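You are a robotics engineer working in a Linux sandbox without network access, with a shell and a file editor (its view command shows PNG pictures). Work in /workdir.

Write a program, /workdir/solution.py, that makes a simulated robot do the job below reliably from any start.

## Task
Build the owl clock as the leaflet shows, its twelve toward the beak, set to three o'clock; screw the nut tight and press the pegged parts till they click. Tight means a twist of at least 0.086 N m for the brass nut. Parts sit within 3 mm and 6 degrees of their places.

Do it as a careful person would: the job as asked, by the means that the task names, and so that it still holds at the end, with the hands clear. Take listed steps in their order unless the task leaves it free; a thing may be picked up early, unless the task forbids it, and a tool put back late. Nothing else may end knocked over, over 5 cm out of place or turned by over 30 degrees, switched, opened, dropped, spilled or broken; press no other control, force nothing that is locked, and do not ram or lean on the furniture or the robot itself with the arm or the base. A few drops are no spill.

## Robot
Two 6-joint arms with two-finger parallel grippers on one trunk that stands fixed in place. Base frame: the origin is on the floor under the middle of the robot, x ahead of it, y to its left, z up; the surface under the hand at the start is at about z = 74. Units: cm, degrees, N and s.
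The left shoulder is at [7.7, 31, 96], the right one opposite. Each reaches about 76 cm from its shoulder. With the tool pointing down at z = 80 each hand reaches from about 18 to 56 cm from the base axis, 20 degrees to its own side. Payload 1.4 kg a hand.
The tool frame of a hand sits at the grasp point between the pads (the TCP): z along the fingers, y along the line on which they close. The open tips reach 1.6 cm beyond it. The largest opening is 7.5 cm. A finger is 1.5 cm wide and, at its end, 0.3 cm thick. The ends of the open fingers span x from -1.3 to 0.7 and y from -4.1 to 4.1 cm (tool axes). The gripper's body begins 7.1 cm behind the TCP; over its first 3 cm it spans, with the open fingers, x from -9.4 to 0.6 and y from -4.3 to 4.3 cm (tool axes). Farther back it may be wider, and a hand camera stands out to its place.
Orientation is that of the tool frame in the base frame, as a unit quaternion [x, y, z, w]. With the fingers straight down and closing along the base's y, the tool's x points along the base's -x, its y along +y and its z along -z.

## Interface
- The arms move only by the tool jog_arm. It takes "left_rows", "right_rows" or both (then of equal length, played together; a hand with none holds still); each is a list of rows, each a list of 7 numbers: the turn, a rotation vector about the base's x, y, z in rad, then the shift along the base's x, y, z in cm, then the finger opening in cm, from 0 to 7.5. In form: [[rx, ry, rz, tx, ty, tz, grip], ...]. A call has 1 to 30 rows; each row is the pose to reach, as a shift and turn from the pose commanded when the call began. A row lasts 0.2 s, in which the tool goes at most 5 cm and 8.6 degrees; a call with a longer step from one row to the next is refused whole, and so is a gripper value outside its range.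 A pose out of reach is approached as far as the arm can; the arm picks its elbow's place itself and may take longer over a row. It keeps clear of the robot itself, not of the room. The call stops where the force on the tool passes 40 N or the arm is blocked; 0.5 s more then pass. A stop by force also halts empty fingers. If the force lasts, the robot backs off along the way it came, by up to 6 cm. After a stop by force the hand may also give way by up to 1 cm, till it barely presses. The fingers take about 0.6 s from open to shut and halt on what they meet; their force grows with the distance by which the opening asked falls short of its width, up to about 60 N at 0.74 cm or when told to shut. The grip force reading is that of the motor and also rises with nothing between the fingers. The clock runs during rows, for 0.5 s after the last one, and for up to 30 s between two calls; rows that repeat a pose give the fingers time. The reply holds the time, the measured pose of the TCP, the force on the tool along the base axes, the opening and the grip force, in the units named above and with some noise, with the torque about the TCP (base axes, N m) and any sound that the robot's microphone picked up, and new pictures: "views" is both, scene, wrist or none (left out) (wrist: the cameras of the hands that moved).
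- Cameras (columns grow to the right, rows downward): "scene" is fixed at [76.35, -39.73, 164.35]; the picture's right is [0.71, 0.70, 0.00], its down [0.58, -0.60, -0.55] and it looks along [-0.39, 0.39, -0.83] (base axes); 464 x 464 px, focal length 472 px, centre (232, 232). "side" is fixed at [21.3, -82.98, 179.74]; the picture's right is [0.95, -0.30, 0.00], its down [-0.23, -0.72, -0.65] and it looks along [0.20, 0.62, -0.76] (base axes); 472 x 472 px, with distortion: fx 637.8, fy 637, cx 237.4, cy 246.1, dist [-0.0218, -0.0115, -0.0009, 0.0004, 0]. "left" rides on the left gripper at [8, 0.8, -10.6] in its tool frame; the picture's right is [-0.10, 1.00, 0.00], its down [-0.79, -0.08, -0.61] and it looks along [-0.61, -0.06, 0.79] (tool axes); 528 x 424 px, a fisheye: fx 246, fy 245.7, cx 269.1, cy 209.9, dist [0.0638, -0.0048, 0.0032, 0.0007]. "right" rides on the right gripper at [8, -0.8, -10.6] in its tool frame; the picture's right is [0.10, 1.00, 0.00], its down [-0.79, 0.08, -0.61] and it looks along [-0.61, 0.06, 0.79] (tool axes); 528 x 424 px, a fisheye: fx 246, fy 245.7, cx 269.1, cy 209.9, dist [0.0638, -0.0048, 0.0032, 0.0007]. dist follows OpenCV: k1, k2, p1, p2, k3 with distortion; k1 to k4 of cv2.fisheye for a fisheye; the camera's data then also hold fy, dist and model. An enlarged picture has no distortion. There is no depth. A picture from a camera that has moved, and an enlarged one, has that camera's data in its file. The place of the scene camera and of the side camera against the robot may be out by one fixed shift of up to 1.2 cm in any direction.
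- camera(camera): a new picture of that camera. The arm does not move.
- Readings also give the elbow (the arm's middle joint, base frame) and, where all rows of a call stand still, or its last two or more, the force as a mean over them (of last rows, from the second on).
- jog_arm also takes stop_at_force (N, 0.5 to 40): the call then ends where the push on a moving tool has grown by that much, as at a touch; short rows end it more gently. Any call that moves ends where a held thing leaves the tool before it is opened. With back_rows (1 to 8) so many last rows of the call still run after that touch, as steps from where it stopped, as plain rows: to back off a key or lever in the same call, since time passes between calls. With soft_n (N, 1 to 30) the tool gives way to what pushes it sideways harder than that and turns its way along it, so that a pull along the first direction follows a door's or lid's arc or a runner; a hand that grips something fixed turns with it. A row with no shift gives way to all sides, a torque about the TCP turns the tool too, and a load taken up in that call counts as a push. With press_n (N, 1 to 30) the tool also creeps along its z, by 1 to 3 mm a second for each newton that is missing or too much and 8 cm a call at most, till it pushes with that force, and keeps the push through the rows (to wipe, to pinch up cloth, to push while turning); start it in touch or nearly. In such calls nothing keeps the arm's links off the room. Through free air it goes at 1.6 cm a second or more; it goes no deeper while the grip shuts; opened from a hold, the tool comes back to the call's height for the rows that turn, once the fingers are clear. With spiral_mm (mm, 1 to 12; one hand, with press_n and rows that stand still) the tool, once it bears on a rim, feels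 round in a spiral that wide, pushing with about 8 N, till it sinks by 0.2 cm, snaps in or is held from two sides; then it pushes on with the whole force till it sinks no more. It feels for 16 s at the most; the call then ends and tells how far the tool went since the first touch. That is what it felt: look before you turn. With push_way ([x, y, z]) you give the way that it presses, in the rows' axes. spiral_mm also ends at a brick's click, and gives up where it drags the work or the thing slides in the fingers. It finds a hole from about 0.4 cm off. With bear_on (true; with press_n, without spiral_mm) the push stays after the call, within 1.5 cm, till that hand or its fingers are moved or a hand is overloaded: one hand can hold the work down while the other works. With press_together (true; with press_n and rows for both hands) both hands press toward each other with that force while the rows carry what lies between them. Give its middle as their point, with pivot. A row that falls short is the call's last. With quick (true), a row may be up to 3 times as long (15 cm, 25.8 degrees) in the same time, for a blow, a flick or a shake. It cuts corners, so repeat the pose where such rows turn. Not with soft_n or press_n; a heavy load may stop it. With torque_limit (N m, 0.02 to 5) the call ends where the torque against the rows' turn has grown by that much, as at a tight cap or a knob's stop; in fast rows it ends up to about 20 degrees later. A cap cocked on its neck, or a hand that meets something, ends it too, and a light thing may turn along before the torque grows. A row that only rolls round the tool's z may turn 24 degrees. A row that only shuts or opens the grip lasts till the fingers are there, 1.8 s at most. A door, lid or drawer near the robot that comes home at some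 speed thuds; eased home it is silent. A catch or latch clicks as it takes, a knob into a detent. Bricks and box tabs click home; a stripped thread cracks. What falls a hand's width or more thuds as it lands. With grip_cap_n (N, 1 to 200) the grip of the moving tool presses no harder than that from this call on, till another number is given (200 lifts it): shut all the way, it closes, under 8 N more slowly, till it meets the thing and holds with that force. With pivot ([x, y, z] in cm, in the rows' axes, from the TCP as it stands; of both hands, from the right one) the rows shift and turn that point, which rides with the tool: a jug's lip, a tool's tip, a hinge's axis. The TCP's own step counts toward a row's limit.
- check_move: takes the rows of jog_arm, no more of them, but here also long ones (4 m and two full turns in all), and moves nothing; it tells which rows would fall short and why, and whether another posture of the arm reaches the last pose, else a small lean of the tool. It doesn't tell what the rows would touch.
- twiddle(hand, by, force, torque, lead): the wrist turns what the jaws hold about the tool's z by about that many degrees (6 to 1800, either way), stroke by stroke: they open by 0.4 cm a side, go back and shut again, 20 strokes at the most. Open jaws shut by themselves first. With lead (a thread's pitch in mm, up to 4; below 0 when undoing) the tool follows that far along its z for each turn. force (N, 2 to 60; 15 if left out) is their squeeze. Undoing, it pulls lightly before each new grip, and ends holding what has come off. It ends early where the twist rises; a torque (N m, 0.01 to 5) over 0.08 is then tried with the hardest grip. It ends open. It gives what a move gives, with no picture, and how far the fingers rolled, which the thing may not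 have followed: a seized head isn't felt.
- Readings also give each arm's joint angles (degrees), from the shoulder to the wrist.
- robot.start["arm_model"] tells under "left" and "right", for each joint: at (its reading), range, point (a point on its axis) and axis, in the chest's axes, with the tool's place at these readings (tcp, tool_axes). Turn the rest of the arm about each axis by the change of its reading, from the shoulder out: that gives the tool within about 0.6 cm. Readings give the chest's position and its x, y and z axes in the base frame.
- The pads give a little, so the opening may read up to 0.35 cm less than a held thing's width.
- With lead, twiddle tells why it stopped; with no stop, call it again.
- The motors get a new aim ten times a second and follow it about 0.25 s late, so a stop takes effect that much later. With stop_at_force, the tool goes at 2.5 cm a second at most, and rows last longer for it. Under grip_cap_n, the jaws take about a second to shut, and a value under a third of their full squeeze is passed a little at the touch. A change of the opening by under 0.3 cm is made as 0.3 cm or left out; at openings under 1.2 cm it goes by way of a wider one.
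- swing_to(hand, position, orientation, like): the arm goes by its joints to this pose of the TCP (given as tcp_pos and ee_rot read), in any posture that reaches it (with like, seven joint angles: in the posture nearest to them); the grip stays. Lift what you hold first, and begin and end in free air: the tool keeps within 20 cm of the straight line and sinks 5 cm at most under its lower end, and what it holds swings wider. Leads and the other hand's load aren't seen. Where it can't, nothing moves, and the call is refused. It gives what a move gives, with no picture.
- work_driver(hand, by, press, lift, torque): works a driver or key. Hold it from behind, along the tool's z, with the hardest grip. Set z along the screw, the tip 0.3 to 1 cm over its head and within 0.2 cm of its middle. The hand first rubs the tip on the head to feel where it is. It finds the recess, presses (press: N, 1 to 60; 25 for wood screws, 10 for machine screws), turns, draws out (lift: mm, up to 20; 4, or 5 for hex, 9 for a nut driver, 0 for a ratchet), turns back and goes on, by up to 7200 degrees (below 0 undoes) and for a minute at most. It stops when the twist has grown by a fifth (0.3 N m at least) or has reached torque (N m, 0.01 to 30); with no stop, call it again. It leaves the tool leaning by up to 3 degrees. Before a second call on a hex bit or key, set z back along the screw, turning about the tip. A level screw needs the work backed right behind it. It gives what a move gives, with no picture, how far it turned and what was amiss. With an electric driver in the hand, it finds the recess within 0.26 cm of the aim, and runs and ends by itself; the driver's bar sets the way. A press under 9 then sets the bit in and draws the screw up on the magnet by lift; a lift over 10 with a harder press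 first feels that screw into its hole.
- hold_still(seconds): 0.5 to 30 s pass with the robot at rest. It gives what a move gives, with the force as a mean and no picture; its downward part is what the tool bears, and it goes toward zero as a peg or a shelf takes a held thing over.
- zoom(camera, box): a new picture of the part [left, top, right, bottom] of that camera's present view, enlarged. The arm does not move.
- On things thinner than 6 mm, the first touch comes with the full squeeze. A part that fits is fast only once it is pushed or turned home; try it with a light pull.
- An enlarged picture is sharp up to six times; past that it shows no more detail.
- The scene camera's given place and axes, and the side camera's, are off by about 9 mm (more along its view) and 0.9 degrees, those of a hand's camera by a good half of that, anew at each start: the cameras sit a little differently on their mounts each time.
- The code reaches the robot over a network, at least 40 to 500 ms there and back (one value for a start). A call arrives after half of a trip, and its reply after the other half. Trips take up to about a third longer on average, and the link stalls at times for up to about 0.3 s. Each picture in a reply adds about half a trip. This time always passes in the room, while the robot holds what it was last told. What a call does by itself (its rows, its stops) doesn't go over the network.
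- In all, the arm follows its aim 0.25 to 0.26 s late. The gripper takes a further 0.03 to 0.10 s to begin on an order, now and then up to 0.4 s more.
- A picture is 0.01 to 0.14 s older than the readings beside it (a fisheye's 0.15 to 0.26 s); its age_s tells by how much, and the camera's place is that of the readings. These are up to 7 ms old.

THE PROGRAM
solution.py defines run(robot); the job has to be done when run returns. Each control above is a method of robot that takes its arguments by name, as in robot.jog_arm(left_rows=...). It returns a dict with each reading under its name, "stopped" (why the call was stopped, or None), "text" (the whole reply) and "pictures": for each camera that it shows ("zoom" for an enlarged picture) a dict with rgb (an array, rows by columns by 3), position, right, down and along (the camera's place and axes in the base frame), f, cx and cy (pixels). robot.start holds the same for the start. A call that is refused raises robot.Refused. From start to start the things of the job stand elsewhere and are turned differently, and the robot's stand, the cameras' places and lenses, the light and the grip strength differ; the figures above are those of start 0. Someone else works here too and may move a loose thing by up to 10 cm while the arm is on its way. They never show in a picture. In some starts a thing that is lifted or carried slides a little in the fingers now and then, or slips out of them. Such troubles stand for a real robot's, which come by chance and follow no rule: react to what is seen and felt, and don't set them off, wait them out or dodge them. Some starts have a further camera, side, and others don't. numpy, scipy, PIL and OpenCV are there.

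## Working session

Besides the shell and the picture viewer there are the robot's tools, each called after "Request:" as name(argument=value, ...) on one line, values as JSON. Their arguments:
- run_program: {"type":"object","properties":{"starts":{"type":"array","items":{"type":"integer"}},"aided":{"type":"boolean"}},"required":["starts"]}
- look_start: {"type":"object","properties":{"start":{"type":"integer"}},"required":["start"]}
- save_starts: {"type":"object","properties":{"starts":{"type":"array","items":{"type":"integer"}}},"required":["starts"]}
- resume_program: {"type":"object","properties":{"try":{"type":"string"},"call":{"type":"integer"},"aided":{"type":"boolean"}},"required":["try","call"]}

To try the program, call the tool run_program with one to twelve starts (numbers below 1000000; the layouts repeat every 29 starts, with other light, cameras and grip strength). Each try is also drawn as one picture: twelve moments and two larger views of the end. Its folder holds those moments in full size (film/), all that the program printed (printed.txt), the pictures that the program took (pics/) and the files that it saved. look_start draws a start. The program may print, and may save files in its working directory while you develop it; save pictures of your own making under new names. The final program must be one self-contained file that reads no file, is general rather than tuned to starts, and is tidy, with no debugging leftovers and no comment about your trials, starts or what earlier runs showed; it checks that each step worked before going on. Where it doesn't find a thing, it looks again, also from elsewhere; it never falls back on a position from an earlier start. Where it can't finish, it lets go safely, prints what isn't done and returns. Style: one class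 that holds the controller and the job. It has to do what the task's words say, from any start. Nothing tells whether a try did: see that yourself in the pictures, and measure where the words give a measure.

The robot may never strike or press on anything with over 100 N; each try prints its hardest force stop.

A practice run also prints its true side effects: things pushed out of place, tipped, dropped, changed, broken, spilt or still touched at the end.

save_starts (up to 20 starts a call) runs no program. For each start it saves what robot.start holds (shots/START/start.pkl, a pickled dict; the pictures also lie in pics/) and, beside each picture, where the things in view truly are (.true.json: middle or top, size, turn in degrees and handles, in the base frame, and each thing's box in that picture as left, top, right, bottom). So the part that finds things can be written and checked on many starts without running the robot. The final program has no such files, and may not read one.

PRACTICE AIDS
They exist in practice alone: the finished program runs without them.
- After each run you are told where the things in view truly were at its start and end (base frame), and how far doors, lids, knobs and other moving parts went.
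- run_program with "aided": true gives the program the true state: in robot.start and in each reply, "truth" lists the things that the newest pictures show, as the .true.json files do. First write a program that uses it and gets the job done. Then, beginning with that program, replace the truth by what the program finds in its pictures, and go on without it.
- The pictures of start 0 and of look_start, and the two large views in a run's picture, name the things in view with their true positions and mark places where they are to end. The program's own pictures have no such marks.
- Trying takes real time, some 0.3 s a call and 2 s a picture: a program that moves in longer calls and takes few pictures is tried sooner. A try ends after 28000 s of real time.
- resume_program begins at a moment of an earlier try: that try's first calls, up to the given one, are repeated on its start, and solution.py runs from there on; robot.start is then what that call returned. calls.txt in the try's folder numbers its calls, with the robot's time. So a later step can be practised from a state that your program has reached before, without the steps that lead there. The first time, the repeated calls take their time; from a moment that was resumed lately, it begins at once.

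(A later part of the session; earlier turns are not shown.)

```bash
cd /workdir; cat src/d_controller.py
```

```text
# ------------------------------------------------------------------ the controller and the job

# An arm's errors: of its base, joint zeros, sag, backlash, the tool's seat, and a rest that wanders.
BASE, ZERO, SAG, BACKLASH, SEAT, WANDER = (slice(6 * k, 6 * k + 6) for k in range(6))
ARM_SPREAD = np.r_[.7, .7, .9, np.array([.8, 1.2, .8, 1, 1, 1, 2, 2, 1.5, .01, .05, .08, .3, .3, .01,
                                         .15, .1, .06, .1, .12, .06]) * DEG,
                   .3, .3, .3, np.array([.5, .5, 4, .05, .05, .06, .1, .08, .08]) * DEG]
ARM_USUAL = np.r_[np.zeros(15), np.array([.4, .3, 0, -.2, -.1, 0, -.03, -.13, -.02]) * DEG, np.zeros(12)]
FRICTION = np.array([.5, 1.3, 1.1, .8, .75, .75]) * DEG
STIFFNESS, PLAY = np.array([80, 80, 80, 10, 10, 10]), .2 * DEG
WAYS, RUN_UP, EASE = np.array([1, 1, 1, -1, 1, 1]), 3 * DEG, FRICTION * [.4, .6, .6, .6, .4, .6]
LEAST_ELBOW = ELBOW_BEND + 12 * DEG
REGRASP_COST = 3.
HOVER, TIGHT_SPARE = .5, .6
HELD_SPREAD = np.array([.04, .06, .04, .6 * DEG, 1.5 * DEG, 1.5 * DEG])
SLID_SPREAD = np.array([.3, .08, .3, 1.5 * DEG, 8 * DEG, 3 * DEG])
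OFFSETS = np.array(list(itertools.product(np.linspace(-.36, .36, 25), repeat=2)))
JIGGLE = np.array([[0, 0, 0], [0, 0, 0], [1, 0, 0], [-1, 0, 0], [0, 1, 0], [0, -1, 0]]) * .1
CARRY_GRIP, NUT_GRIP, FIRM_GRIP = 30, 32, 55
NUT_PITCH, NUT_RUN, NUT_HOLD, NUT_TWIST = .1, .6, .36, .12
TROUBLES = InterruptedError, RuntimeError, ValueError, IndexError


@contextlib.contextmanager
def going_on():
    """Reports a setback, which is raised as an InterruptedError, and lets the work go on."""
    try:
        yield
    except InterruptedError as setback:
        print(f'Setback: {setback}.')


class OwlClockBuilder:
    """Finds the parts, carries each to its place on the board and makes it fast."""

    def __init__(self, robot):
        self.robot = robot
        self.reply = robot.start
        self.state = np.tile(ARM_USUAL, 2)
        self.spread = np.diag(np.tile(ARM_SPREAD, 2) ** 2)
        self.arms = [self.describe_arm(index, hand) for index, hand in enumerate(HANDS)]
        self.things = []
        self.board = None
        self.steps = leaflet_steps()
        self.working = self.arms[0]
        self.clicked = False
        self.cut_short = False
        self.knocks = 0
        self.lost_at = None
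        self.twists = []
        self.flaws = []
        self.known_table = np.zeros((0, 2))
        self.bad_spots = np.zeros((0, 2))

    # -------------------------------------------------------------- where the arms are

    def describe_arm(self, index, hand):
        start = self.robot.start
        model = start['arm_model'][hand]
        chest = np.subtract(start[hand + '_tcp_pos'], model['tcp'])
        shoulder = chest + [*model['point'][0][:2], model['point'][1][2]]
        q = self.joint_angles(hand, model['at'])
        limits = np.sort([self.joint_angles(hand, ends) for ends in np.transpose(model['range'])], axis=0)
        tool = forward(shoulder, q)
        mount = inverse(tool) @ self.camera_reading(start['pictures'][hand])
        return Record(hand=hand, shoulder=shoulder, limits=limits,
                      errors=np.arange(36) + 36 * index, q=q, aim=tool, anchored=False, pull=np.zeros(6),
                      friction=np.array([FRICTION, -FRICTION]), given_mount=mount, mount=mount,
                      gap=start[hand + '_finger_gap'], grip=7.5, holds=None, approaches=0)

    @staticmethod
    def joint_angles(hand, readings):
        """The six joint angles, those of the mirrored right arm counted like the left arm's."""
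        q = np.array(readings)[[0, 1, 3, 4, 5, 6]] * DEG
        return q if hand == 'left' else q * [-1, 1, 1, 1, -1, -1] + [0, 0, 0, 0, np.pi, 0]

    @staticmethod
    def camera_reading(picture):
        axes = np.array([picture['right'], picture['down'], picture['along']]).T
        return pose(picture['position'], Rotation.from_matrix(axes).as_matrix())

    @staticmethod
    def bending(errors, q, pull):
        """By how much the joints truly differ from their readings; pull tells which way each last went."""
        pitch = np.cumsum(q[..., 1:4], -1) - [0, ELBOW_BEND, 0]
        load = np.zeros(q.shape)
        load[..., 3:0:-1] = np.cumsum((np.sin(pitch) * [7.5, 5, 1.4])[..., ::-1], -1)
        load[..., 4] = .6 * np.cos(q[..., 4]) * np.cos(pitch[..., 2])
        return errors[ZERO] + errors[SAG] * load + errors[BACKLASH] * pull + errors[WANDER]

    def tool(self, arm, state=None, q=None):
        """Where the fingers truly are, or would be at the readings q."""
        errors = (self.state if state is None else state)[arm.errors]
        q = arm.q if q is None else q
        chain = forward((0, 0, 0), q + self.bending(errors, q, arm.pull))
        return nudge(nudge(pose(arm.shoulder), errors[BASE]) @ chain, errors[SEAT])

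    def camera(self, arm, state=None):
        return self.tool(arm, state) @ arm.mount

    def solve(self, arm, T, pull=0.):
        """The readings at which the fingers truly are at T (one pose or many), and the reach to spare."""
        errors = self.state[arm.errors]
        base, seat = nudge(pose(arm.shoulder), errors[BASE]), nudge(np.eye(4), errors[SEAT])
        bent, spare = backward(np.zeros(3), inverse(base) @ T @ inverse(seat))
        return bent - self.bending(errors, bent, pull), spare

    def joints_for(self, arm, T, pull=0.):
        return self.solve(arm, T, pull)[0]

    def room(self, arm, T):
        """How freely the arm reaches T (one pose or many): 1 or more is ample, below 0 is not at all."""
        q, spare = self.solve(arm, T)
        to_limits = np.minimum(q - arm.limits[0], arm.limits[1] - q).min(-1)
        x, y, _ = np.moveaxis(T[..., :3, 3] + T[..., :3, :3] @ WRIST_IN_TOOL, -1, 0)
        to_trunk = np.hypot(x, np.maximum(0, y * np.sign(arm.shoulder[1]) - 10)) - 6 * np.abs(np.cos(q[..., 4]))
        return np.min([(spare - .3) / 3, (to_limits - 3 * DEG) / (12 * DEG), (to_trunk - 26) / 3], axis=0)

    def note_joints(self, arm, q):
        keep = np.exp(-np.abs(q - arm.q).sum() / (40 * DEG))
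        wander = arm.errors[WANDER]
        self.state[wander] *= keep
        self.spread[wander] *= keep
        self.spread[:, wander] *= keep
        self.spread[wander, wander] += (1 - keep ** 2) * ARM_SPREAD[WANDER] ** 2
        arm.pull = np.clip(arm.pull + (q - arm.q) / PLAY, -1, 1)
        arm.q = q

    def listen(self, reply):
        self.clicked |= any(line.startswith('heard') and ('snap' in line or 'click' in line)
                            for line in reply['text'].splitlines())
        return reply

    def note(self, reply):
        """Takes in the readings of a reply; the TCP's place sharpens the rounded joint angles."""
        self.reply = self.listen(reply)
        for arm in self.arms:
            q = self.joint_angles(arm.hand, reply[arm.hand + '_joint angles'])
            places = np.array([forward(arm.shoulder, q + change)[:3, 3] for change in PROBES])
            slope = (places[1:] - places[0]).T / TINY
            miss = reply[arm.hand + '_tcp_pos'] - places[0]
            self.note_joints(arm, q + slope.T @ np.linalg.solve(slope @ slope.T + 100 * np.eye(3), miss))
            arm.gap = reply[arm.hand + '_finger_gap']
        return reply

    # -------------------------------------------------------------- moving

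    def play(self, arm, aims, pressing=False, **options):
        """Commands the poses one a row, with rows put in where a step is too long."""
        rows = []
        for before, aim in zip([arm.aim] + aims, aims):
            step = step_between(before, aim)
            count = int(max(np.linalg.norm(step[:3]) / 4.8, np.linalg.norm(step[3:]) / (8.3 * DEG))) + 1
            rows += [nudge(before, step * k / count) for k in range(1, count + 1)]
        for first in range(0, len(rows), 30):
            batch = rows[first:first + 30]
            numbers = [[*turn_of(aim @ inverse(arm.aim)), *(aim - arm.aim)[:3, 3], arm.grip] for aim in batch]
            reply = self.robot.jog_arm(**{arm.hand + '_rows': np.array(numbers).tolist()}, **options)
            arm.aim = batch[-1]
            self.note(reply)
            self.cut_short = bool(reply['stopped']) or 'out of reach' in reply['text']
            if self.cut_short:
                arm.aim, arm.anchored = forward(arm.shoulder, arm.q), False
                break
        if arm.holds and arm.gap < arm.holds.width - .35:
            raise InterruptedError(f'the {arm.holds.kind} has left the fingers')
        if reply['stopped'] and not pressing:
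            self.knocks += 'force' in reply['stopped']
            raise (RuntimeError if self.knocks > 2 else InterruptedError)('the hand was stopped on its way')

    def anchor(self, arm):
        """After a call that ended early, makes the commanded pose known again by commanding the present one."""
        if arm.anchored:
            return
        here = forward(arm.shoulder, arm.q)
        try:
            reply = self.robot.swing_to(hand=arm.hand, position=here[:3, 3].tolist(),
                                        orientation=Rotation.from_matrix(here[:3, :3]).as_quat().tolist(),
                                        like=list(self.reply[arm.hand + '_joint angles']))
        except self.robot.Refused:
            return
        arm.aim, arm.anchored = here, not reply['stopped']
        self.note(reply)

    def glide(self, arm, path, speed=3.5):
        """Follows a path of joint angles smoothly, each motor leading by its joint's friction."""
        path = np.array(path)
        path += np.outer(np.maximum(0, LEAST_ELBOW - path[:, 2]), [0, -.5, 1, -.5, 0, 0])
        path = np.array([arm.q, *np.clip(path, arm.limits[0] + 2.5 * DEG, arm.limits[1] - 2.5 * DEG)])
        places = np.array([forward(arm.shoulder, q)[:3, 3] for q in path])
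        lengths = np.maximum(np.linalg.norm(np.diff(places, axis=0), axis=1),
                             np.linalg.norm(np.diff(path, axis=0), axis=1) / (2.5 * DEG))
        marks = np.r_[0, np.cumsum(lengths + 1e-6)]
        left, pace, ticks = 0., .3, []
        while left < marks[-1]:
            ticks.append(marks[-1] - left)
            left += min(pace, speed, 1.2 + np.sqrt(1.2 * (marks[-1] - left)))
            pace *= 1.6
        lead = backward(arm.shoulder, arm.aim)[0] - arm.q
        rest, aims = arm.q, []
        for tick in ticks[::-1]:
            q = np.array([np.interp(tick, marks, column) for column in path.T])
            moving = np.abs(q - rest) > .08 * DEG
            lead = np.where(moving, np.where(q > rest, *arm.friction), lead + rest - q)
            rest = np.where(moving, q, rest)
            aims.append(forward(arm.shoulder, q + lead))
            lead = lead + q - rest
        self.play(arm, aims + aims[-1:])

    def line(self, arm, start, end):
        """Joint angles along the straight line between two true poses."""
        step = step_between(start, end)
        count = int(max(np.linalg.norm(step[:3]) / 2, np.linalg.norm(step[3:]) / (8 * DEG))) + 1
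        return [self.joints_for(arm, nudge(start, step * k / count)) for k in range(1, count + 1)]

    def set_grip(self, arm, opening, **options):
        arm.grip = float(np.clip(opening, 0, 7.5))
        self.play(arm, [arm.aim], **options)

    # -------------------------------------------------------------- where the things are

    def add_thing(self, kind, place, on=None):
        """Gives a thing six slots in the filter: x, y and yaw, and a rise and two tilts that are mostly nil."""
        thing = Record(kind=kind, model=MODELS[kind], slots=len(self.state) + np.arange(6),
                       on=None, z=TABLE, tilted=False, taken=None, in_hand=None, slid=False, width=0., done=False)
        self.state = np.r_[self.state, np.zeros(6)]
        self.spread = np.pad(self.spread, (0, 6))
        self.things.append(thing)
        self.put(thing, place, on)
        return thing

    def put(self, thing, place, on=None, spread=1.):
        """Takes the thing to lie level at this place, known to spread cm, on the table or on a thing."""
        local = place if on is None else inverse(self.place(on)) @ place
        thing.on, thing.z, thing.tilted = on, local[2, 3], False
        self.state[thing.slots] = local[0, 3], local[1, 3], yaw_of(local), 0, 0, 0
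        self.spread[thing.slots] = self.spread[:, thing.slots] = 0
        self.loosen(thing, spread)

    def loosen(self, thing, spread):
        turn = 1e-3 if thing.kind in ROUND else spread / (8 if thing.kind == 'board' else 3)
        self.spread[thing.slots, thing.slots] += np.array([spread, spread, turn, 0, 0, 0]) ** 2

    def tilt(self, thing, place):
        """Takes the thing to lie tilted as this pose is, at a height that is known only roughly."""
        thing.tilted = True
        self.state[thing.slots[4:]] = step_between(self.place(thing), place)[3:5]
        self.spread[thing.slots[3:], thing.slots[3:]] += np.array([.3, .08, .08]) ** 2

    def place(self, thing, state=None):
        for arm in self.arms:
            if arm.holds is thing:
                return self.tool(arm, state=state) @ thing.in_hand
        x, y, yaw, rise, *tilts = (self.state if state is None else state)[thing.slots]
        local = flat(x, y, thing.z + rise, yaw) @ pose(turn=(*tilts, 0))
        return local if thing.on is None else self.place(thing.on, state) @ local

    def snap(self, arm, points=None):
        """A picture by the hand's camera, enlarged on the world points if some are given."""
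        if points is None:
            picture = self.listen(self.robot.camera(camera=arm.hand))['pictures'][arm.hand]
        else:
            lens = self.robot.start['pictures'][arm.hand]
            size = np.array(lens['rgb'].shape[1::-1])
            pixels = np.clip(project(lens, apply(inverse(self.camera(arm)), points)), 0, size)
            half = np.clip(np.ptp(pixels, axis=0).max() / 2, 64, 150)
            middle = np.clip((pixels.max(0) + pixels.min(0)) / 2, half + 1, size - half - 1)
            corners = [int(v) for v in np.r_[middle - half, middle + half]]
            picture = self.listen(self.robot.zoom(camera=arm.hand, box=corners))['pictures']['zoom']
        self.note_joints(arm, backward(arm.shoulder, self.camera_reading(picture) @ inverse(arm.given_mount))[0])
        return dict(picture, smooth=cv2.GaussianBlur(picture['rgb'].astype('f4'), (0, 0), .7))

    def bounds(self, thing, margin):
        """World points round a thing, that far outside it."""
        corners = np.vstack([body.corners for body in thing.model])
        return apply(self.place(thing), (corners[:, None] + margin * np.c_[circle(1, 8), np.zeros(8)]).reshape(-1, 3))

    @staticmethod
    def hand_screens(arm):
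        """The hand and what it holds, with poses in its camera's frame."""
        hand = inverse(arm.mount)
        held = [(arm.holds.model, hand @ arm.holds.in_hand, .12)] if arm.holds else []
        return [(gripper_model(arm.gap), hand, .1), (GRIPPER_BODY, hand, .3)] + held

    def screens(self, arm, seen):
        """What may hide a thing from the arm's camera, with poses in the camera's frame."""
        back = inverse(self.camera(arm))
        near = [thing for thing in self.lying(seen) if thing is not self.board
                and np.linalg.norm((self.place(thing) - self.place(seen))[:2, 3]) < 25]
        return (self.hand_screens(arm)[:2 if seen is arm.holds else 3]
                + [(thing.model, back @ self.place(thing), .4 if thing.kind == 'face' and not seen.on else .12)
                   for thing in near])

    @staticmethod
    def fit_floor(thing, T):
        """The covariance that the faults of a model leave in a fit at T, however sharp the picture."""
        large = thing.kind == 'board'
        depth = np.r_[inverse(T)[:3, 3], 0, 0, 0] * (.001 if large else max(.006, .012 / thing.model[0].radius))
        return np.outer(depth, depth) + np.diag(np.r_[[.012] * 3, [(.06 if large else .6) * DEG] * 3] ** 2)

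    def measure(self, arm, picture, thing, span=0., near=None):
        """Fits a lying thing in a picture and, if the fit is good, updates the filter with it.

        The thing is sought up to span from where it is thought to be, or from the pose near.
        """
        guess = inverse(self.camera(arm)) @ self.place(thing)
        slots, below = arm.errors, thing
        while below:
            slots, below = np.r_[slots, below.slots], below.on
        slope = np.zeros((6, len(self.state)))
        for slot in slots:
            state = self.state.copy()
            state[slot] += TINY
            slope[:, slot] = step_between(guess, inverse(self.camera(arm, state)) @ self.place(thing, state)) / TINY
        large, floor, screens = thing.kind == 'board', self.fit_floor(thing, guess), self.screens(arm, thing)
        start = guess if near is None else inverse(self.camera(arm)) @ near
        if span:
            turns = [0.] if thing.kind in ROUND else np.arange(-2, 3) * (1.5 if large else 6) * DEG
            start = search_plane(picture, thing.model, start, span, turns, screens)
        leeway = .3 + span + np.linalg.norm((start - guess)[:3, 3])
        loose = slope @ self.spread @ slope.T + floor
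        loose += np.diag([leeway, leeway, .02, .001, .001, 1e-3 if thing.kind in ROUND else .1 + leeway / 8]) ** 2
        reaches = FAR if np.sqrt(loose[2, 2]) > .3 or not (large or span) else NEAR
        fit = fit_edges(picture, thing.model, guess, loose, screens, start, reaches)
        if fit.score < .5 or fit.count < (60 if large else 14):
            return None
        for _ in range(2):
            expected = slope @ self.spread @ slope.T + floor
            weights = np.linalg.inv(expected)
            narrowed = np.linalg.inv(fit.information + weights)
            step = narrowed @ fit.evidence
            fit.surprise = step @ weights @ step + (step - fit.step) @ fit.information @ (step - fit.step)
            if fit.surprise < 30:
                break
            log('  surprise', thing.kind, fit.surprise, fit.score, fit.count, fit.step / UNITS)
            if large and (fit.score < .62 or fit.count < 110):
                return None
            self.loosen(thing, leeway)
            self.spread[arm.errors[WANDER], arm.errors[WANDER]] += (3 * ARM_SPREAD[WANDER]) ** 2
        else:
            return None
        gain = self.spread @ slope.T @ weights
        self.state += gain @ step
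        self.spread -= gain @ (expected - narrowed) @ gain.T
        self.spread = (self.spread + self.spread.T) / 2
        return fit

    def mind_tab(self, arm, picture, part):
        """Turns the loose movement's square by quarters, so that its tab lies where the picture shows it."""
        seen = inverse(self.camera(arm)) @ self.place(part)
        marks = tab_marks(picture, seen, self.screens(arm, part))
        log('tab', marks * 100)
        self.state[part.slots[2]] += np.argmax(marks * [1.3, 1, 1, 1]) * np.pi / 2

    def measure_held(self, arm, picture=None):
        """Fits the held part in a picture: as it was taken, unless it fits clearly better as having slid."""
        def fit_with(spread, starts, reaches):
            freedom = to_part @ np.diag(spread ** 2) @ to_part.T + floor / 2
            if part.kind in ROUND:
                freedom[5] = freedom[:, 5] = [0, 0, 0, 0, 0, 1e-8]
            fit = max((fit_edges(picture, part.model, guess, freedom + floor, screens, hand @ start, reaches)
                       for start in starts), key=lambda fit: fit.score)
            weighed = np.linalg.solve(freedom + floor, fit.step)
            fit.in_hand = nudge(part.taken, freedom @ weighed)
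            fit.score *= fit.count >= 14 and fit.step @ weighed < 20
            return fit

        part, hand = arm.holds, inverse(arm.mount)
        picture = picture or self.snap(arm, self.bounds(part, 1))
        guess, to_part = hand @ part.taken, np.kron(np.eye(2), part.taken[:3, :3].T)
        floor, screens = self.fit_floor(part, guess), self.screens(arm, part)
        fit = max((fit_with(HELD_SPREAD, [part.in_hand], reaches) for reaches in (NEAR[2:], NEAR)),
                  key=lambda fit: fit.score)
        if fit.score < .85:
            slid = fit_with(SLID_SPREAD, [pose((x, 0, z), (0, tilt * DEG, 0)) @ part.taken for x in (-.5, 0, .5)
                                          for z in (0, .5) for tilt in (-10, 0, 10)], FAR)
            if slid.score > max(.5, fit.score + .12):
                log('SLID', part.kind, step_between(inverse(part.taken), inverse(slid.in_hand)) / UNITS, fit.score, slid.score)
                fit, part.taken, part.slid = slid, slid.in_hand, True
        if fit.score < .5:
            return None
        part.in_hand = fit.in_hand
        return fit

    def calibrate_camera(self, arm):
        """Finds how the camera sits on the hand from pictures of the fingers."""
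        given = inverse(arm.given_mount)
        spread = np.diag([.5, .5, .5, .007, .007, .007]) ** 2
        information, evidence, start = np.linalg.inv(spread), np.zeros(6), None
        for opening in (7.5, 4.5, 2):
            self.set_grip(arm, opening)
            model = gripper_model(arm.gap)
            tips = apply(self.tool(arm), stack(circle(arm.gap / 2 + 2), 0))
            picture = self.snap(arm, None if start is None else tips)
            fit = fit_edges(picture, model, given, spread, [(GRIPPER_BODY, given, .5)], start,
                            (25, *FAR) if start is None else NEAR)
            if fit.score > .5:
                information, evidence = information + fit.information, evidence + fit.evidence
                start = nudge(given, np.linalg.solve(information, evidence))
                arm.mount = inverse(start)
        self.set_grip(arm, 7.5)
```

```bash
cd /workdir; cat src/e_planning.py
```

```text
    # -------------------------------------------------------------- keeping clear

    def lying(self, without=None):
        return [thing for thing in self.things
                if thing is not without and all(thing is not arm.holds for arm in self.arms)]

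    def relief(self, without=None, margin=.25):
        """A map of the heights of the lying things, each grown by the margin."""
        heights = np.full(MAP_SHAPE, TABLE, 'f4')
        solids = [(apply(self.place(thing), body.corners), body.opaque) for thing in self.lying(without)
                  if without is None or thing.on is not without for body in thing.model]
        for corners, filled in sorted(solids, key=lambda item: item[0][:, 2].max()):
            outline = cv2.convexHull(map_cells(corners).astype('i4')[:, ::-1].copy())
            cv2.drawContours(heights, [outline], 0, float(corners[:, 2].max()), cv2.FILLED if filled else 1)
        return grown(heights, margin)

    @staticmethod
    def gaps(heights, tools, points):
        """How far points, riding with one tool pose or many, stay above a map of heights."""
        world = points @ np.swapaxes(tools[..., :3, :3], -1, -2) + tools[..., None, :3, 3]
        cells = map_cells(world)
        return world[..., 2] - heights[cells[..., 0], cells[..., 1]]

    def clearance(self, heights, tools, points):
        return self.gaps(heights, tools, points).min(-1)

    @staticmethod
    def hand_points(arm, *gaps):
        """Points on the fingers at these openings, on the gripper's body and on the camera, in the tool's frame."""
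        return np.vstack([finger_points(*gaps), GRIPPER_FRONT, apply(arm.mount, stack(box(0, 0, 1.3), -2.6, -1.3, 0))])

    def load_points(self, arm):
        """Points on the hand and on what it holds, in the tool's frame."""
        points = self.hand_points(arm, arm.gap, arm.grip)
        if arm.holds is None:
            return points
        return np.vstack([points] + [apply(arm.holds.in_hand, body.points[::4]) for body in arm.holds.model])

    def park(self, arm):
        self.travel(arm, upright(27, arm.shoulder[1] * 1.5, 94, np.sign(arm.shoulder[1]) * 35 * DEG), 88)

    def use(self, arm):
        """Gives this arm the table: the other one goes aside. Its stops may have reset this arm's command."""
        if self.working is not arm:
            self.park(self.working)
            self.working, arm.anchored = arm, False

    def route(self, arm, goal, height):
        """The joints' path that rises over what lies on the way, swings across and comes down to the goal."""
        start = self.tool(arm)
        q0, q1 = arm.q, self.joints_for(arm, goal)
        shares = np.linspace(0, 1, int(np.abs(q1 - q0).max() / (2 * DEG)) + 2)
        swing = np.array([forward(arm.shoulder, q0 + share * (q1 - q0)) for share in shares])
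        swing[:, :3, 3] += np.c_[1 - shares, shares] @ np.array([start - swing[0], goal - swing[-1]])[:, :3, 3]
        heights = self.relief(margin=1.5)
        if np.linalg.norm((goal - start)[:2, 3]) > 6:
            heights = np.maximum(heights, TABLE + (2.9 if arm.holds else 6.4))
        above = self.clearance(heights, swing, self.load_points(arm))
        height = max(height, (swing[:, 2, 3] - above).max() + 1.3)
        swing[:, 2, 3] = np.interp(shares, (0, 1), (max(height, start[2, 3]), max(height, goal[2, 3])))
        first, last = (raised(T, max(0, height - T[2, 3])) for T in (start, goal))
        return [*self.line(arm, start, first), *self.joints_for(arm, swing[1:-1]), self.joints_for(arm, last),
                *self.line(arm, last, goal)]

    def travel(self, arm, goal, height=0.):
        """Takes the hand to a goal. Where the arm falls short, it draws in and sets out anew."""
        self.use(arm)
        arm.approaches = 0
        for _ in range(3):
            self.anchor(arm)
            self.glide(arm, self.route(arm, goal, height))
            if not self.cut_short:
                return
            self.anchor(arm)
            self.glide(arm, [arm.q + np.array([0, -14, 12, 2, 0, 0]) * DEG])
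        raise InterruptedError('the arm does not get to where it is needed')

    def shift(self, arm, goal, speed=3.5):
        """Goes straight to the goal."""
        self.glide(arm, self.line(arm, self.tool(arm), goal), speed)

    def rise(self, arm, height):
        self.shift(arm, raised(self.tool(arm), height))

    # -------------------------------------------------------------- fine moves

    def play_joints(self, arm, aims, pressing=False):
        aims = np.clip(aims, arm.limits[0] + 1.5 * DEG, arm.limits[1] - 1.5 * DEG)
        self.play(arm, [forward(arm.shoulder, q) for q in aims], pressing)

    def slopes(self, arm, q):
        """How fast the tool rises as each joint turns."""
        heights = np.array([self.tool(arm, q=q + change)[2, 3] for change in PROBES])
        return (heights[1:] - heights[0]) / TINY

    def approach(self, arm, goal, height):
        """Backs off upward and comes to stand a height above a goal, by the shoulder alone short of it.

        Every joint arrives from its usual side, so that its friction and backlash are known.
        """
        if not arm.anchored:
            self.rise(arm, 1)
            self.anchor(arm)
        if np.linalg.norm(step_between(self.tool(arm), goal)[3:5]) > 3.5 * DEG:
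            log('re-aim', step_between(self.tool(arm), goal) / UNITS)
            self.rise(arm, 1.5)
            self.shift(arm, raised(goal, height + 2))
        side = (WAYS < 0).astype(int), np.arange(6)
        q = self.joints_for(arm, goal, WAYS)
        q[1] += height / self.slopes(arm, q)[1]
        end = q + arm.friction[side]
        away = end - WAYS * (RUN_UP + 2 * FRICTION)
        rising = np.where([0, 1, 1, 0, 0, 0], away, backward(arm.shoulder, arm.aim)[0])
        arm.approaches += 1
        rest = end - WAYS * EASE
        self.play_joints(arm, [rising, away, away, *np.linspace(end - WAYS * RUN_UP, end, 6), end, rest, rest])
        if self.cut_short:
            raise InterruptedError('the arm has no room to work')
        arm.pull = WAYS
        note('approach', (q - arm.q) / DEG, self.landing(arm, goal))
        learned = arm.friction[side] + np.clip(q - arm.q, -.8 * DEG, .8 * DEG) / min(8, .7 + arm.approaches)
        arm.friction[side] = np.clip(learned, WAYS * FRICTION - 1.3 * DEG, WAYS * FRICTION + 1.3 * DEG)

    def landing(self, arm, goal, load=np.eye(4)):
        """How far off the tool, or a load in it, will be when the shoulder alone has brought it down to a goal."""
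        q = arm.q.copy()
        for _ in range(2):
            q[1] += (goal - self.tool(arm, q=q) @ load)[2, 3] / self.slopes(arm, q)[1]
        return (self.tool(arm, q=q) @ load - goal)[:2, 3]

    def dip(self, arm, depth):
        """Lowers the tool by the shoulder alone, while friction holds the other joints."""
        rest = backward(arm.shoulder, arm.aim)[0]
        end = rest.copy()
        end[1] = max(rest[1], arm.q[1] + arm.friction[0, 1]) - depth / self.slopes(arm, arm.q)[1]
        self.play_joints(arm, [*np.linspace(rest, end, 7)[1:], end])

    def come_down(self, arm, goal, height, wide=.2, deep=.33):
        """After an approach, lowers the tool to the goal; anew where it would land too wide or has sunk too deep."""
        for attempt in range(9):
            if np.linalg.norm(self.landing(arm, goal)) < wide + .025 * attempt:
                for share in (.9, 1, 1):
                    depth = (self.tool(arm) - goal)[2, 3]
                    if depth > .07:
                        self.dip(arm, share * depth - max(0, depth - 2) / 5)
                note('down', (goal - self.tool(arm))[:3, 3])
                if (goal - self.tool(arm))[2, 3] < deep:
                    return
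            self.approach(arm, goal, height)
        raise InterruptedError('the hand does not settle where it should')

    def strain(self, arm, force, q):
        """By how much each motor has to be set off from its joint to press straight down with a force."""
        return -force * self.slopes(arm, q) / 100 / STIFFNESS

    def push(self, arm, force):
        lead = np.where(WAYS > 0, *arm.friction) * [.4, 1, 1, 1, .4, .4]
        start, end = backward(arm.shoulder, arm.aim)[0], arm.q + lead + self.strain(arm, force, arm.q)
        self.play_joints(arm, [*np.linspace(start, end, 5)[1:], end], pressing=True)

    def relax(self, arm):
        """Takes the push off."""
        self.play_joints(arm, np.linspace(backward(arm.shoulder, arm.aim)[0], arm.q, 5)[1:], pressing=True)

    # -------------------------------------------------------------- planning

    def eased(self, part):
        """A part's place, but higher if it lies tilted: a fingertip may then graze the ground."""
        return raised(self.place(part), .3 * part.tilted)

    def opening(self, part, grasp):
        """The widest opening with which the fingers come down round a part, clear of the things beside it."""
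        for spare in (6.5, 5., 3.5, 2., 1.1)[0 if part.kind == 'movement' else 3:]:
            gap, heights = min(7.5, grasp.width + spare), self.relief(part, min(.5, spare / 4))
            if self.clearance(heights, self.eased(part) @ grasp.tool, finger_points(gap)) > .05:
                return gap
        return grasp.width + TIGHT_SPARE

    def grasp_costs(self, arm, grasps, places, maps, spare):
        """For a part lying at each of the places, what each grasp costs; inf where it can't be done."""
        tools = places[..., None, :, :] @ np.array([grasp.tool for grasp in grasps])
        room = np.minimum(self.room(arm, tools), self.room(arm, raised(tools, 3)) + .1)
        costs = np.where(room > 0, 4 * (1 - np.minimum(room, 1)) ** 2, np.inf)
        for index, grasp in enumerate(grasps):
            points = self.hand_points(arm, grasp.width, min(7.5, grasp.width + spare))
            for heights, penalty in zip(maps, (np.inf, 1.5)):
                open_ = np.isfinite(costs[..., index])
                if open_.any():
                    blocked = self.clearance(heights, tools[..., index, :, :][open_], points) < .05
                    costs[..., index][open_] += np.where(blocked, penalty, 0)
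        return costs

    @staticmethod
    def fitting_costs(grasps):
        return np.array([grasp.cost + ((grasp.lean / DEG - 5) / 10) ** 2 for grasp in grasps])

    def goal_of(self, job):
        """Where a step's part belongs. The parts on the shaft are centred on the movement."""
        goal = self.place(self.board) @ job.place
        if job.top > 6:
            goal[:2, 3] = self.place(self.named('movement')[0])[:2, 3]
        return goal

    def named(self, kind):
        return [thing for thing in self.things if own_kind(thing.kind) == kind]

    def placing_costs(self, arm, job, part):
        """What each grasp costs at a step's place, and the turn that a round part should have there."""
        grasps = GRASPS[job.kind]
        maps = [self.relief(part, margin) for margin in (.2, .5)]
        costs = self.grasp_costs(arm, grasps, self.goal_of(job)[None], maps, .9)[0]
        costs += self.fitting_costs(grasps)
        if job.kind == 'nut':
            strokes = self.plan_strokes(self.goal_of(job))
            costs += [abs(wrap(self.heading(self.goal_of(job) @ grasp.tool) - strokes.start + .3))
                      if strokes.arm is arm and strokes.lean == grasp.lean else np.inf for grasp in grasps]
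        turns = np.zeros(len(grasps))
        if job.kind in ROUND:
            best = costs.reshape(-1, len(LEANS)).argmin(0) * len(LEANS) + np.arange(len(LEANS))
            best = np.resize(best, len(grasps))
            turns = np.array([grasps[b].heading - grasp.heading for b, grasp in zip(best, grasps)])
            costs = costs[best]
        return costs, turns

    def free_spots(self, part, yaws):
        """Poses on the table, between the things, where the part could be laid down, and if possible none failed."""
        outlines = [apply(self.place(thing), body.corners)[:, :2] for thing in self.things for body in thing.model]
        self.known_table = cv2.convexHull(np.vstack(outlines + [self.known_table]).astype('f4'))[:, 0]
        spots = np.array([flat(x, y, TABLE, yaw) for x in np.arange(24, 56, 2.) for y in np.arange(-34, 56, 2.)
                          if cv2.pointPolygonTest(self.known_table, (x, y), True) > 3 for yaw in yaws])
        points = np.vstack([body.points[::3] for body in part.model] + [np.zeros((1, 3))]) * [1, 1, 0]
        free = self.clearance(self.relief(part, 1.6), spots, points) > -.01
        good = free & np.all(np.linalg.norm(spots[:, None, :2, 3] - self.bad_spots, axis=2) > 6, axis=1)
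        return spots[good if good.any() else free]

    def surroundings(self, part):
        """The maps of heights that a hand at a part must and should keep clear of."""
        return [self.relief(part, margin) for margin in (.3, .9)]

    def picking_costs(self, arm, job, part, maps):
        """What each grasp costs where the part lies. Once dragging has been tried, tight ones are allowed."""
        grasps, here = GRASPS[part.kind], self.eased(part)
        tries = [sum(hand is arm and tried is grasp for hand, tried in job.tried) for grasp in grasps]
        costs = self.grasp_costs(arm, grasps, here[None], maps, 1.1)[0]
        if job.drags:
            tight = self.grasp_costs(arm, grasps, here[None], [self.relief(part, 0)], TIGHT_SPARE)[0]
            costs = np.minimum(costs, tight + 12)
        return costs + 1.5 * np.array(tries)

    def plan(self, job, part):
        """The cheapest next move for a part: to its place, or to a spot where it can be taken anew."""
        if part.kind in FALLEN:
            return min((self.plan_righting(arm, job, part) for arm in self.arms), key=lambda plan: plan.cost)
        grasps, here, maps = GRASPS[job.kind], self.place(part), self.surroundings(part)
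        plans, picks, ends = [], [], []
        for arm in self.arms:
            picking = self.picking_costs(arm, job, part, maps)
            placing, turns = self.placing_costs(arm, job, part)
            best = (picking + placing).argmin()
            plans.append(Record(cost=picking[best] + placing[best], arm=arm, part=part, grasp=grasps[best],
                                turn=turns[best], spot=None))
            picking += [grasp.cost / 3 + (grasp.lean / DEG / 35) ** 2 + 2 * (grasp.lean > 48 * DEG) for grasp in grasps]
            picks += [(picking[k], arm, grasps[k]) for k in picking.argsort()[:5] if np.isfinite(picking[k])]
            ends += [(placing[k], arm, grasps[k]) for k in placing.argsort()[:24] if np.isfinite(placing[k])]
        least = min((end[0] for end in ends), default=np.inf) + REGRASP_COST
        if picks and min(plan.cost for plan in plans) > least:
            spots = self.free_spots(part, [0] if part.kind in ROUND else np.arange(0, 360, 20) * DEG)
            onward = np.min([cost + self.grasp_costs(arm, [grasp], spots, maps, 1.1)[:, 0]
                             for cost, arm, grasp in ends], axis=0)
            onward += np.linalg.norm(spots[:, :2, 3] - here[:2, 3], axis=1) / 60
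            order = onward.argsort()[:400]
            for cost, arm, grasp in picks:
                yaws = np.arange(0, 360, 30) * DEG if job.kind in ROUND else np.zeros(1)
                turned = spots[order, None] @ spin(2, yaws)
                total = cost + onward[order, None] + self.grasp_costs(arm, [grasp], turned, maps, 1.1)[..., 0]
                best = np.unravel_index(total.argmin(), total.shape)
                plans.append(Record(cost=total[best] + REGRASP_COST, arm=arm, part=part, grasp=grasp,
                                    turn=0., spot=turned[best]))
        return min(plans, key=lambda plan: plan.cost)

    def plan_righting(self, arm, job, part):
        """The move that turns a fallen part by a quarter toward upright, or else lays it better for that."""
        maps, toppled = self.surroundings(part), 'toppled ' + job.kind
        picking = self.picking_costs(arm, job, part, maps) + [grasp.cost for grasp in GRASPS[part.kind]]
        grasp = end = GRASPS[part.kind][picking.argmin()]
        if grasp.lean < 0:
            end = waist_grasp(job.kind if part.kind == toppled else toppled, 0, RIGHTING_LEANS[1])
        spots = self.free_spots(part, np.arange(0, 360, 20) * DEG)
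        costs = self.grasp_costs(arm, [end, GRASPS[toppled][0]], raised(spots, .2), maps, 1.1).sum(1)
        costs += np.linalg.norm((spots - self.place(part))[:, :2, 3], axis=1) / 30
        return Record(cost=picking.min() + costs.min(), arm=arm, part=part, grasp=grasp,
                      spot=spots[costs.argmin()] @ end.tool @ inverse(grasp.tool))

    def plan_drag(self, job, part):
        """The arm, the touch and the free way by which a part is best slid to where it can be taken, or None."""
        here, grasps, maps = self.place(part), GRASPS[part.kind], self.surroundings(part)
        footprint = np.vstack([body.points[::3] for body in part.model]) * [1, 1, 0]
        bare, plans = self.relief(part, 0), []
        for way in np.arange(0, 360, 20) * DEG:
            spots = np.array([pose(length * flat(yaw=way)[:3, 0]) @ here for length in range(15)])
            overlaps = (self.gaps(bare, spots, footprint) < -.3).sum(1)
            spots = spots[np.logical_and.accumulate(overlaps <= overlaps[0] + 1)][::2]
            if len(spots) < 2:
                continue
            ease = np.min([np.minimum((self.grasp_costs(arm, grasps, raised(spots, .3 * part.tilted), maps, 1.1)
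                                       + self.fitting_costs(grasps) / 3).min(1),
                                      8 + np.linalg.norm(spots[:, :2, 3] - arm.shoulder[:2], axis=1) / 8)
                           for arm in self.arms], axis=0)
            ends = 2 * ease + .2 * np.arange(len(spots)) + 4 * sum(abs(wrap(way - tried)) < .5 for tried in job.drags)
            ends[2:] += 2 * np.logical_or.accumulate(self.clearance(maps[1], spots[2:], footprint) < -.3)
            touches = drag_touches(part.model, way - yaw_of(here))
            for arm in self.arms:
                costs = np.maximum.accumulate(self.grasp_costs(arm, touches, spots, maps, 0)) + ends[:, None]
                costs = costs[1:] + [touch.cost for touch in touches]
                spot, touch = np.unravel_index(costs.argmin(), costs.shape)
                plans.append(Record(cost=costs.min(), arm=arm, touch=touches[touch], way=way, spot=spots[spot + 1]))
        return min((plan for plan in plans if np.isfinite(plan.cost)), key=lambda plan: plan.cost, default=None)

    def working_costs(self, places):
        """For the board at each of the places, how hard its pegs are to reach."""
        return sum(np.min([self.grasp_costs(arm, GRASPS[job.kind], places @ job.place, [], 0)
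                           + self.fitting_costs(GRASPS[job.kind]) for arm in self.arms], axis=(0, 2)).clip(0, 99)
                   for job in self.steps if job.kind != 'face' and job.part is None)

    def plan_board_shift(self):
        """The arm, grasp and spot for a small shift of the board that brings far pegs within reach, or None."""
        here, grasps, heights = self.place(self.board), GRASPS['board'], self.relief(self.board, .8)
        present = self.working_costs(here[None])[0]
        log('working cost', present)
        if present < 70:
            return None
        middle = flat(*middle_of(self.board.model))
        outline = np.vstack([body.points[::3] for body in self.board.model[:4]]) * [1, 1, 0]
        ways = np.array([[here @ middle @ flat(share * x, share * y, 0, share * turn * DEG) @ inverse(middle)
                          for share in (.4, .7, 1)] for x, y in np.vstack([circle(4, 12), circle(2, 6), [0, 0]])
                         for turn in range(-24, 25, 8)])
        spots = ways[self.clearance(heights, ways, outline).min(1) > -.01, -1]
        if not len(spots):
            return None
        costs = np.array([self.grasp_costs(arm, grasps, spots, [heights], 1.1)
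                          + self.grasp_costs(arm, grasps, here[None], [heights], 1.1) for arm in self.arms])
        costs += self.fitting_costs(grasps) / 3 + self.working_costs(spots)[:, None]
        arm, spot, grasp = np.unravel_index(costs.argmin(), costs.shape)
        log('after shift', costs.min(), six(inverse(here @ middle) @ spots[spot] @ middle), grasps[grasp].lean / DEG)
        return Record(arm=self.arms[arm], grasp=grasps[grasp], spot=spots[spot]) if costs.min() < present else None
```

```bash
cd /workdir; cat src/f_finding.py src/h_job.py
```

```text
    # -------------------------------------------------------------- finding the things

    def viewpoint(self, arm, target, back, height, turn=0., lean=8 * DEG):
        """The pose at a height that stands back from a target, or as near to that as the arm gets."""
        away, heading = target[:2] - arm.shoulder[:2], bearing(arm.shoulder, target) + turn
        for distance in np.arange(max(np.linalg.norm(away) - back, 25), 24, -1.):
            T = upright(*(arm.shoulder[:2] + distance * unit(away)), height, heading, lean)
            if self.room(arm, T) > .3:
                break
        return T

    @staticmethod
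    def overviews(arm):
        """Poses from which the arm's half of the table shows: its middle, near, far and far middle part."""
        side = np.sign(arm.shoulder[1])
        views = (33, 10, 99, 20, 22), (27, 32, 99, 0, 20), (47, 32, 97, 0, 28), (46, 12, 96, 20, 26)
        return [upright(x, 10 + side * y, z, -side * yaw * DEG, lean * DEG) for x, y, z, yaw, lean in views]

    def go_to_view(self, arm, view, height=0.):
        """Takes the hand to a pose from which to look, or as far toward it as the arm gets."""
        with going_on():
            self.travel(arm, view, height)

    def look_at(self, arm, thing, span=0.):
        """Measures a thing in an enlarged picture. A wide search also checks the movement's tab."""
        picture = self.snap(arm, self.bounds(thing, 1 + span))
        fit = self.measure(arm, picture, thing, span)
        if fit and thing.kind == 'movement' and span > 1.5:
            self.mind_tab(arm, picture, thing)
        return fit

    def look_at_board(self, arm):
        """Measures the board from where the hand is, also where it has been moved."""
        picture = self.snap(arm)
        fit = self.board and self.measure(arm, picture, self.board)
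        if fit and fit.score > .62:
            return fit
        found = find_board(top_view(picture, self.camera(arm), self.hand_screens(arm)))
        if found is None:
            return fit
        if self.board is None:
            self.board = self.add_thing('board', found)
            self.loosen(self.board, 4)
        log('  board sought', fit and fit.score, six(inverse(self.place(self.board)) @ found))
        return self.measure(arm, picture, self.board, 1.4, found) or fit

    def seek_board(self, arm):
        """Looks for the board from higher and higher up."""
        views = [self.viewpoint(arm, self.place(self.board)[:3, 3], 6, 91, 0, 16 * DEG)] if self.board else []
        for view in views + self.overviews(arm):
            self.go_to_view(arm, view)
            if self.look_at_board(arm):
                return
        raise RuntimeError('the owl board is not to be seen')

    def calibrate_arm(self, arm):
        """Learns the arm's errors by looking at the board in postures like those of the work."""
        for back, z, turn, lean in ((4, 90, 0, 12), (2, 85, -50, 0), (2, 85, 50, 0), (4, 86, 0, 28),
                                    (4, 84, 95, 0), (4, 84, -95, 0), (8, 81, 10, 8)):
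            middle = apply(self.place(self.board), [0, 4, 0])
            self.go_to_view(arm, self.viewpoint(arm, middle, back, z, turn * DEG, lean * DEG))
            if not self.look_at_board(arm):
                self.seek_board(arm)

    def missing(self, kind):
        return sum(job.kind == kind for job in self.steps) > len(self.named(kind))

    def forget(self, part):
        """Gives up the knowledge of a part, but for the place near which to look for it."""
        self.lost_at = self.place(part)[:3, 3]
        self.things = [thing for thing in self.things if thing is not part]
        for job in self.steps:
            if job.part is part:
                job.part = None

    def scan(self, arm, near=None, radius=16):
        """Looks over the table from where the hand is and takes in the parts that are missing.

        Within a radius of the place near, a part may also lie on or against other things.
        """
        picture = self.snap(arm)
        self.measure(arm, picture, self.board, 1.)
        back, eye = inverse(self.camera(arm)), self.camera(arm)[:3, 3]
        models = dict(board=MODELS['board'][4:], face=FACE_COLOURS)
        known = [(models.get(thing.kind, thing.model), back @ self.place(thing), 0) for thing in self.lying()]
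        blobs = find_blobs(top_view(picture, self.camera(arm), self.hand_screens(arm), known))
        for blob in sorted(blobs, key=lambda blob: (not blob.free, np.linalg.norm(blob.middle - eye))):
            stray = near is not None and np.linalg.norm((blob.middle - near)[:2]) < radius
            if not stray:
                blob.kinds = [kind for kind in blob.kinds if blob.free and .55 < blob.area / LOOKS[kind][1] < 1.7]
            if np.linalg.norm(blob.middle - eye) < 56 and any(map(self.missing, blob.kinds)):
                self.identify(arm, blob, stray)

    def supports(self, eye, point):
        """The heights of the tops that the line of sight to a point on the table passes closely over."""
        heights, disc = self.relief(margin=0), stack(np.vstack([circle(1.6, 14), circle(.8, 6)]), 0)
        levels = [z for z in np.unique(heights).tolist()
                  if (np.abs(self.gaps(heights, flat(*sighted(eye, point, z), z), disc)) < .02).mean() > .2]
        return levels or [TABLE]

    def fit_kind(self, arm, picture, blob, kind, z, level, span):
        """Fits a kind of part to a blob, as lying level at a height or tilted near it, and rates the fit."""
        camera, screens, model = self.camera(arm), self.hand_screens(arm), MODELS[kind]
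        guess = inverse(camera) @ flat(*(sighted(camera[:3, 3], blob.middle, z) - middle_of(model)), z)
        turns = [0.] if kind in ROUND else np.arange(0, 360, 8) * DEG
        start = search_plane(picture, model, guess, span, turns, screens)
        spread = np.r_[.5, .5, (.2, .01, .01) if level else (.5, .15, .15), 1e-3 if kind in ROUND else .15]
        fit = fit_edges(picture, model, start, np.diag(spread ** 2), screens, None, NEAR if level else FAR)
        merit = fit.score + level * (.14 - .15 * abs(fit.step[2]))
        if kind in FALLEN:
            merit += .3 * fit.good[fit.edges.body == 1].sum() / 16 - .12
        note('  kind', kind, z, level, fit.score, merit, fit.step / UNITS)
        return Record(merit=merit, score=fit.score, kind=kind, z=z, level=level, place=camera @ fit.pose)

    def identify(self, arm, blob, stray):
        """Takes an enlarged picture of a blob and adds the part whose model fits it best."""
        picture = self.snap(arm, blob.middle + stack(circle(np.sqrt(blob.area) * .7 + 2 + 2 * stray), 0))
        levels = self.supports(self.camera(arm)[:3, 3], blob.middle)
        kinds, rests = blob.kinds, [(z, True) for z in levels]
        if stray:
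            kinds = kinds + [kind for kind in FALLEN if own_kind(kind) in kinds and self.missing(own_kind(kind))]
            rests += [(levels[0] + rise, False) for rise in (.5, 1.6)]
        best = max((self.fit_kind(arm, picture, blob, kind, z, level, 1.4 + stray)
                    for kind in kinds for z, level in rests), key=lambda fit: fit.merit)
        kind, found = own_kind(best.kind), best.place
        log('blob', blob.middle[:2], round(blob.area, 1), stray, best.kind, best.score, best.level, np.array(levels), six(found))
        if (best.score < .6 or not self.missing(kind)
                or any(np.linalg.norm((self.place(other) - found)[:2, 3]) < 2.3 for other in self.named(kind))):
            return
        x, y, _ = apply(inverse(self.place(self.board)), found[:3, 3])
        on_board = min((plate.planes @ [x, y, .6, 1]).max() for plate in self.board.model[:4]) < 0
        sure = best.level and len(levels) == 1
        place = flat(*found[:2, 3], best.z if sure else max(TABLE, found[2, 3]), yaw_of(found))
        part = self.add_thing(best.kind, place, self.board if on_board else None)
        if not sure:
            self.tilt(part, found)
        if not self.measure(arm, picture, part, .4):
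            self.things.pop()
        elif kind == 'movement':
            self.mind_tab(arm, picture, part)

    def survey(self):
        """Calibrates each arm and camera, and finds the board and the parts."""
        for arm in self.arms[::-1]:
            views = self.overviews(arm)
            self.go_to_view(arm, views[0], 90)
            self.calibrate_camera(arm)
            if not self.look_at_board(arm):
                self.seek_board(arm)
            self.calibrate_arm(arm)
            for view in views[1:3]:
                self.go_to_view(arm, view)
                self.scan(arm)
        for kind in LOOKS:
            self.seek(kind)

    def seek(self, kind, near=None):
        """Looks for the missing parts of a kind: round the place near if given, then everywhere."""
        views = []
        if near is not None:
            views = [(self.working, self.viewpoint(self.working, near, back, z, turn * DEG, lean * DEG))
                     for back, z, turn, lean in ((6, 92, 0, 12), (14, 94, 25, 24), (0, 90, -30, 16))]
        for arm in sorted(self.arms, key=lambda arm: arm is not self.working):
            views += [(arm, view) for view in self.overviews(arm)[::-1]]
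        looks = [(arm, view, near, 16) for arm, view in views]
        looks += [(arm, flat(2, 5, -4) @ view @ spin(2, 15 * DEG), self.place(self.board)[:3, 3], 60)
                  for arm, view in views[:-9:-1]]
        for arm, view, middle, radius in looks:
            if not self.missing(kind):
                return
            arm.grip = 7.5
            self.go_to_view(arm, view)
            self.scan(arm, middle, radius)
        if self.missing(kind):
            raise RuntimeError(f'no {kind} is to be seen')

    # -------------------------------------------------------------- the job

    def bring(self, job):
        """Makes the next move with a part for a step. Returns whether it has come onto its peg."""
        self.seek(job.kind, self.lost_at)
        parts = [part for part in self.named(job.kind) if not part.done]
        parts = [part for part in parts if part.on] or parts
        plan = min((self.plan(job, part) for part in parts), key=lambda plan: plan.cost)
        log('plan', plan.part.kind, plan.arm.hand, plan.grasp.lean / DEG, plan.cost, six(self.place(plan.part))[[0, 1, 5]],
            plan.spot is not None and six(plan.spot)[[0, 1, 5]])
        if not np.isfinite(plan.cost):
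            if any(np.isfinite(self.placing_costs(arm, job, plan.part)[0]).any() for arm in self.arms):
                self.drag(job, plan.part)
            else:
                self.shift_board()
            return False
        job.tried.append((plan.arm, plan.grasp))
        self.pick(plan.arm, plan.part, plan.grasp)
        if plan.spot is not None:
            self.lay_down(plan.arm, plan.spot)
            return False
        self.clicked = False
        self.thread_on(plan.arm, job, plan.turn)
        job.part = plan.part
        self.drive_home(plan.arm, job)
        if not (self.clicked or self.is_on_peg(plan.arm, job)):
            job.part = None
            raise InterruptedError(f'the {job.kind} has not gone onto its peg')
        if job.kind != 'nut':
            self.let_go(plan.arm, self.board)
            self.rise(plan.arm, 3)
        return True

    def find_on_seat(self, job):
        """Checks a step's part from where the hand is, and if need be from other sides."""
        arm = self.working
        for turn in (None, -40, 40):
            if turn:
                arm.grip = 7.5
                self.go_to_view(arm, self.viewpoint(arm, self.goal_of(job)[:3, 3], 3, 85, turn * DEG))
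            seat = self.check_seat(arm, job)
            if seat:
                return seat
        return None

    def true_up(self, job):
        """Takes a part that is still loose on its peg and turns it till it points the right way."""
        costs = [self.placing_costs(arm, job, job.part)[0] for arm in self.arms]
        index, best = np.unravel_index(np.argmin(costs), np.shape(costs))
        arm = self.arms[index]
        self.take(arm, job.part, GRASPS[job.kind][best])
        for _ in range(4):
            turn = wrap(yaw_of(self.goal_of(job)) - yaw_of(self.place(job.part)))
            log('true up', turn / DEG, rel(self, job.kind))
            if abs(turn) < DEG:
                break
            self.turn_held(arm, turn, 0, .5)
            self.measure_held(arm)
        if job.clicks:
            self.drive_home(arm, job)
        self.relax(arm)
        self.let_go(arm, self.board)
        self.rise(arm, 3)

    def make_fast(self, job):
        """Sees to it that a part on its peg has clicked home, sits low and points the right way."""
        if job.kind == 'face':
            self.named('movement')[0].model = SHAFT_ABOVE_FACE
        if job.kind == 'nut':
            return self.screw_nut(job)
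        for attempt in range(6):
            seat, loose = self.find_on_seat(job), job.clicks and not self.clicked
            if not seat and not (loose and attempt == 0 and job.kind in POINTERS):
                self.lose(job.part, 'is not on its peg')
            if seat and (loose or not job.clicks) and abs(seat.turn) > (2 + .6 * attempt) * DEG:
                self.true_up(job)
            elif loose or seat.height > .25 and job.kind in TOPS:
                self.press_from_above(job)
            elif seat.height < .25:
                if abs(seat.turn) > 6 * DEG:
                    self.flaws.append(f'the {job.kind} has clicked home {abs(seat.turn) / DEG:.0f} degrees askew')
                return
        raise RuntimeError(f'the {job.kind} does not go home')

    def tick_off(self, job):
        """Marks a step as done. A clock hand is from now on taken to be centred on the shaft."""
        part = job.part
        part.done, part.z = True, job.place[2, 3]
        if job.kind in POINTERS:
            seat = flat(*self.goal_of(job)[:3, 3], yaw_of(self.place(part)))
            self.put(part, seat, self.named('movement')[0], .008)
            self.spread[part.slots[2:4], part.slots[2:4]] += [(2 * DEG) ** 2, .04 ** 2]

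    def install(self, job):
        """Does one step of the leaflet, and goes on after setbacks."""
        for _ in range(20):
            with going_on():
                self.empty_hand()
                if job.part or self.bring(job):
                    self.make_fast(job)
                    return self.tick_off(job)
        raise RuntimeError(f'the {job.kind} cannot be put in its place')

    def prepare_board(self):
        for _ in range(4):
            with going_on():
                return self.shift_board()

    def withdraw(self):
        """Lets go of what is held, and takes the hand away from the work."""
        for _ in range(3):
            with contextlib.suppress(*TROUBLES, self.robot.Refused):
                self.empty_hand()
                return self.park(self.working)

    def build(self):
        try:
            self.survey()
            self.prepare_board()
            for job in self.steps:
                self.install(job)
            print(', but '.join(['The owl clock is built', *self.flaws]) + '.')
        except (*TROUBLES, self.robot.Refused) as reason:
            left = [job.kind for job in self.steps if not (job.part and job.part.done)]
            print(f'Giving up: {reason}. Not done: {", ".join(left)}.')
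        self.withdraw()


def run(robot):
    OwlClockBuilder(robot).build()
```

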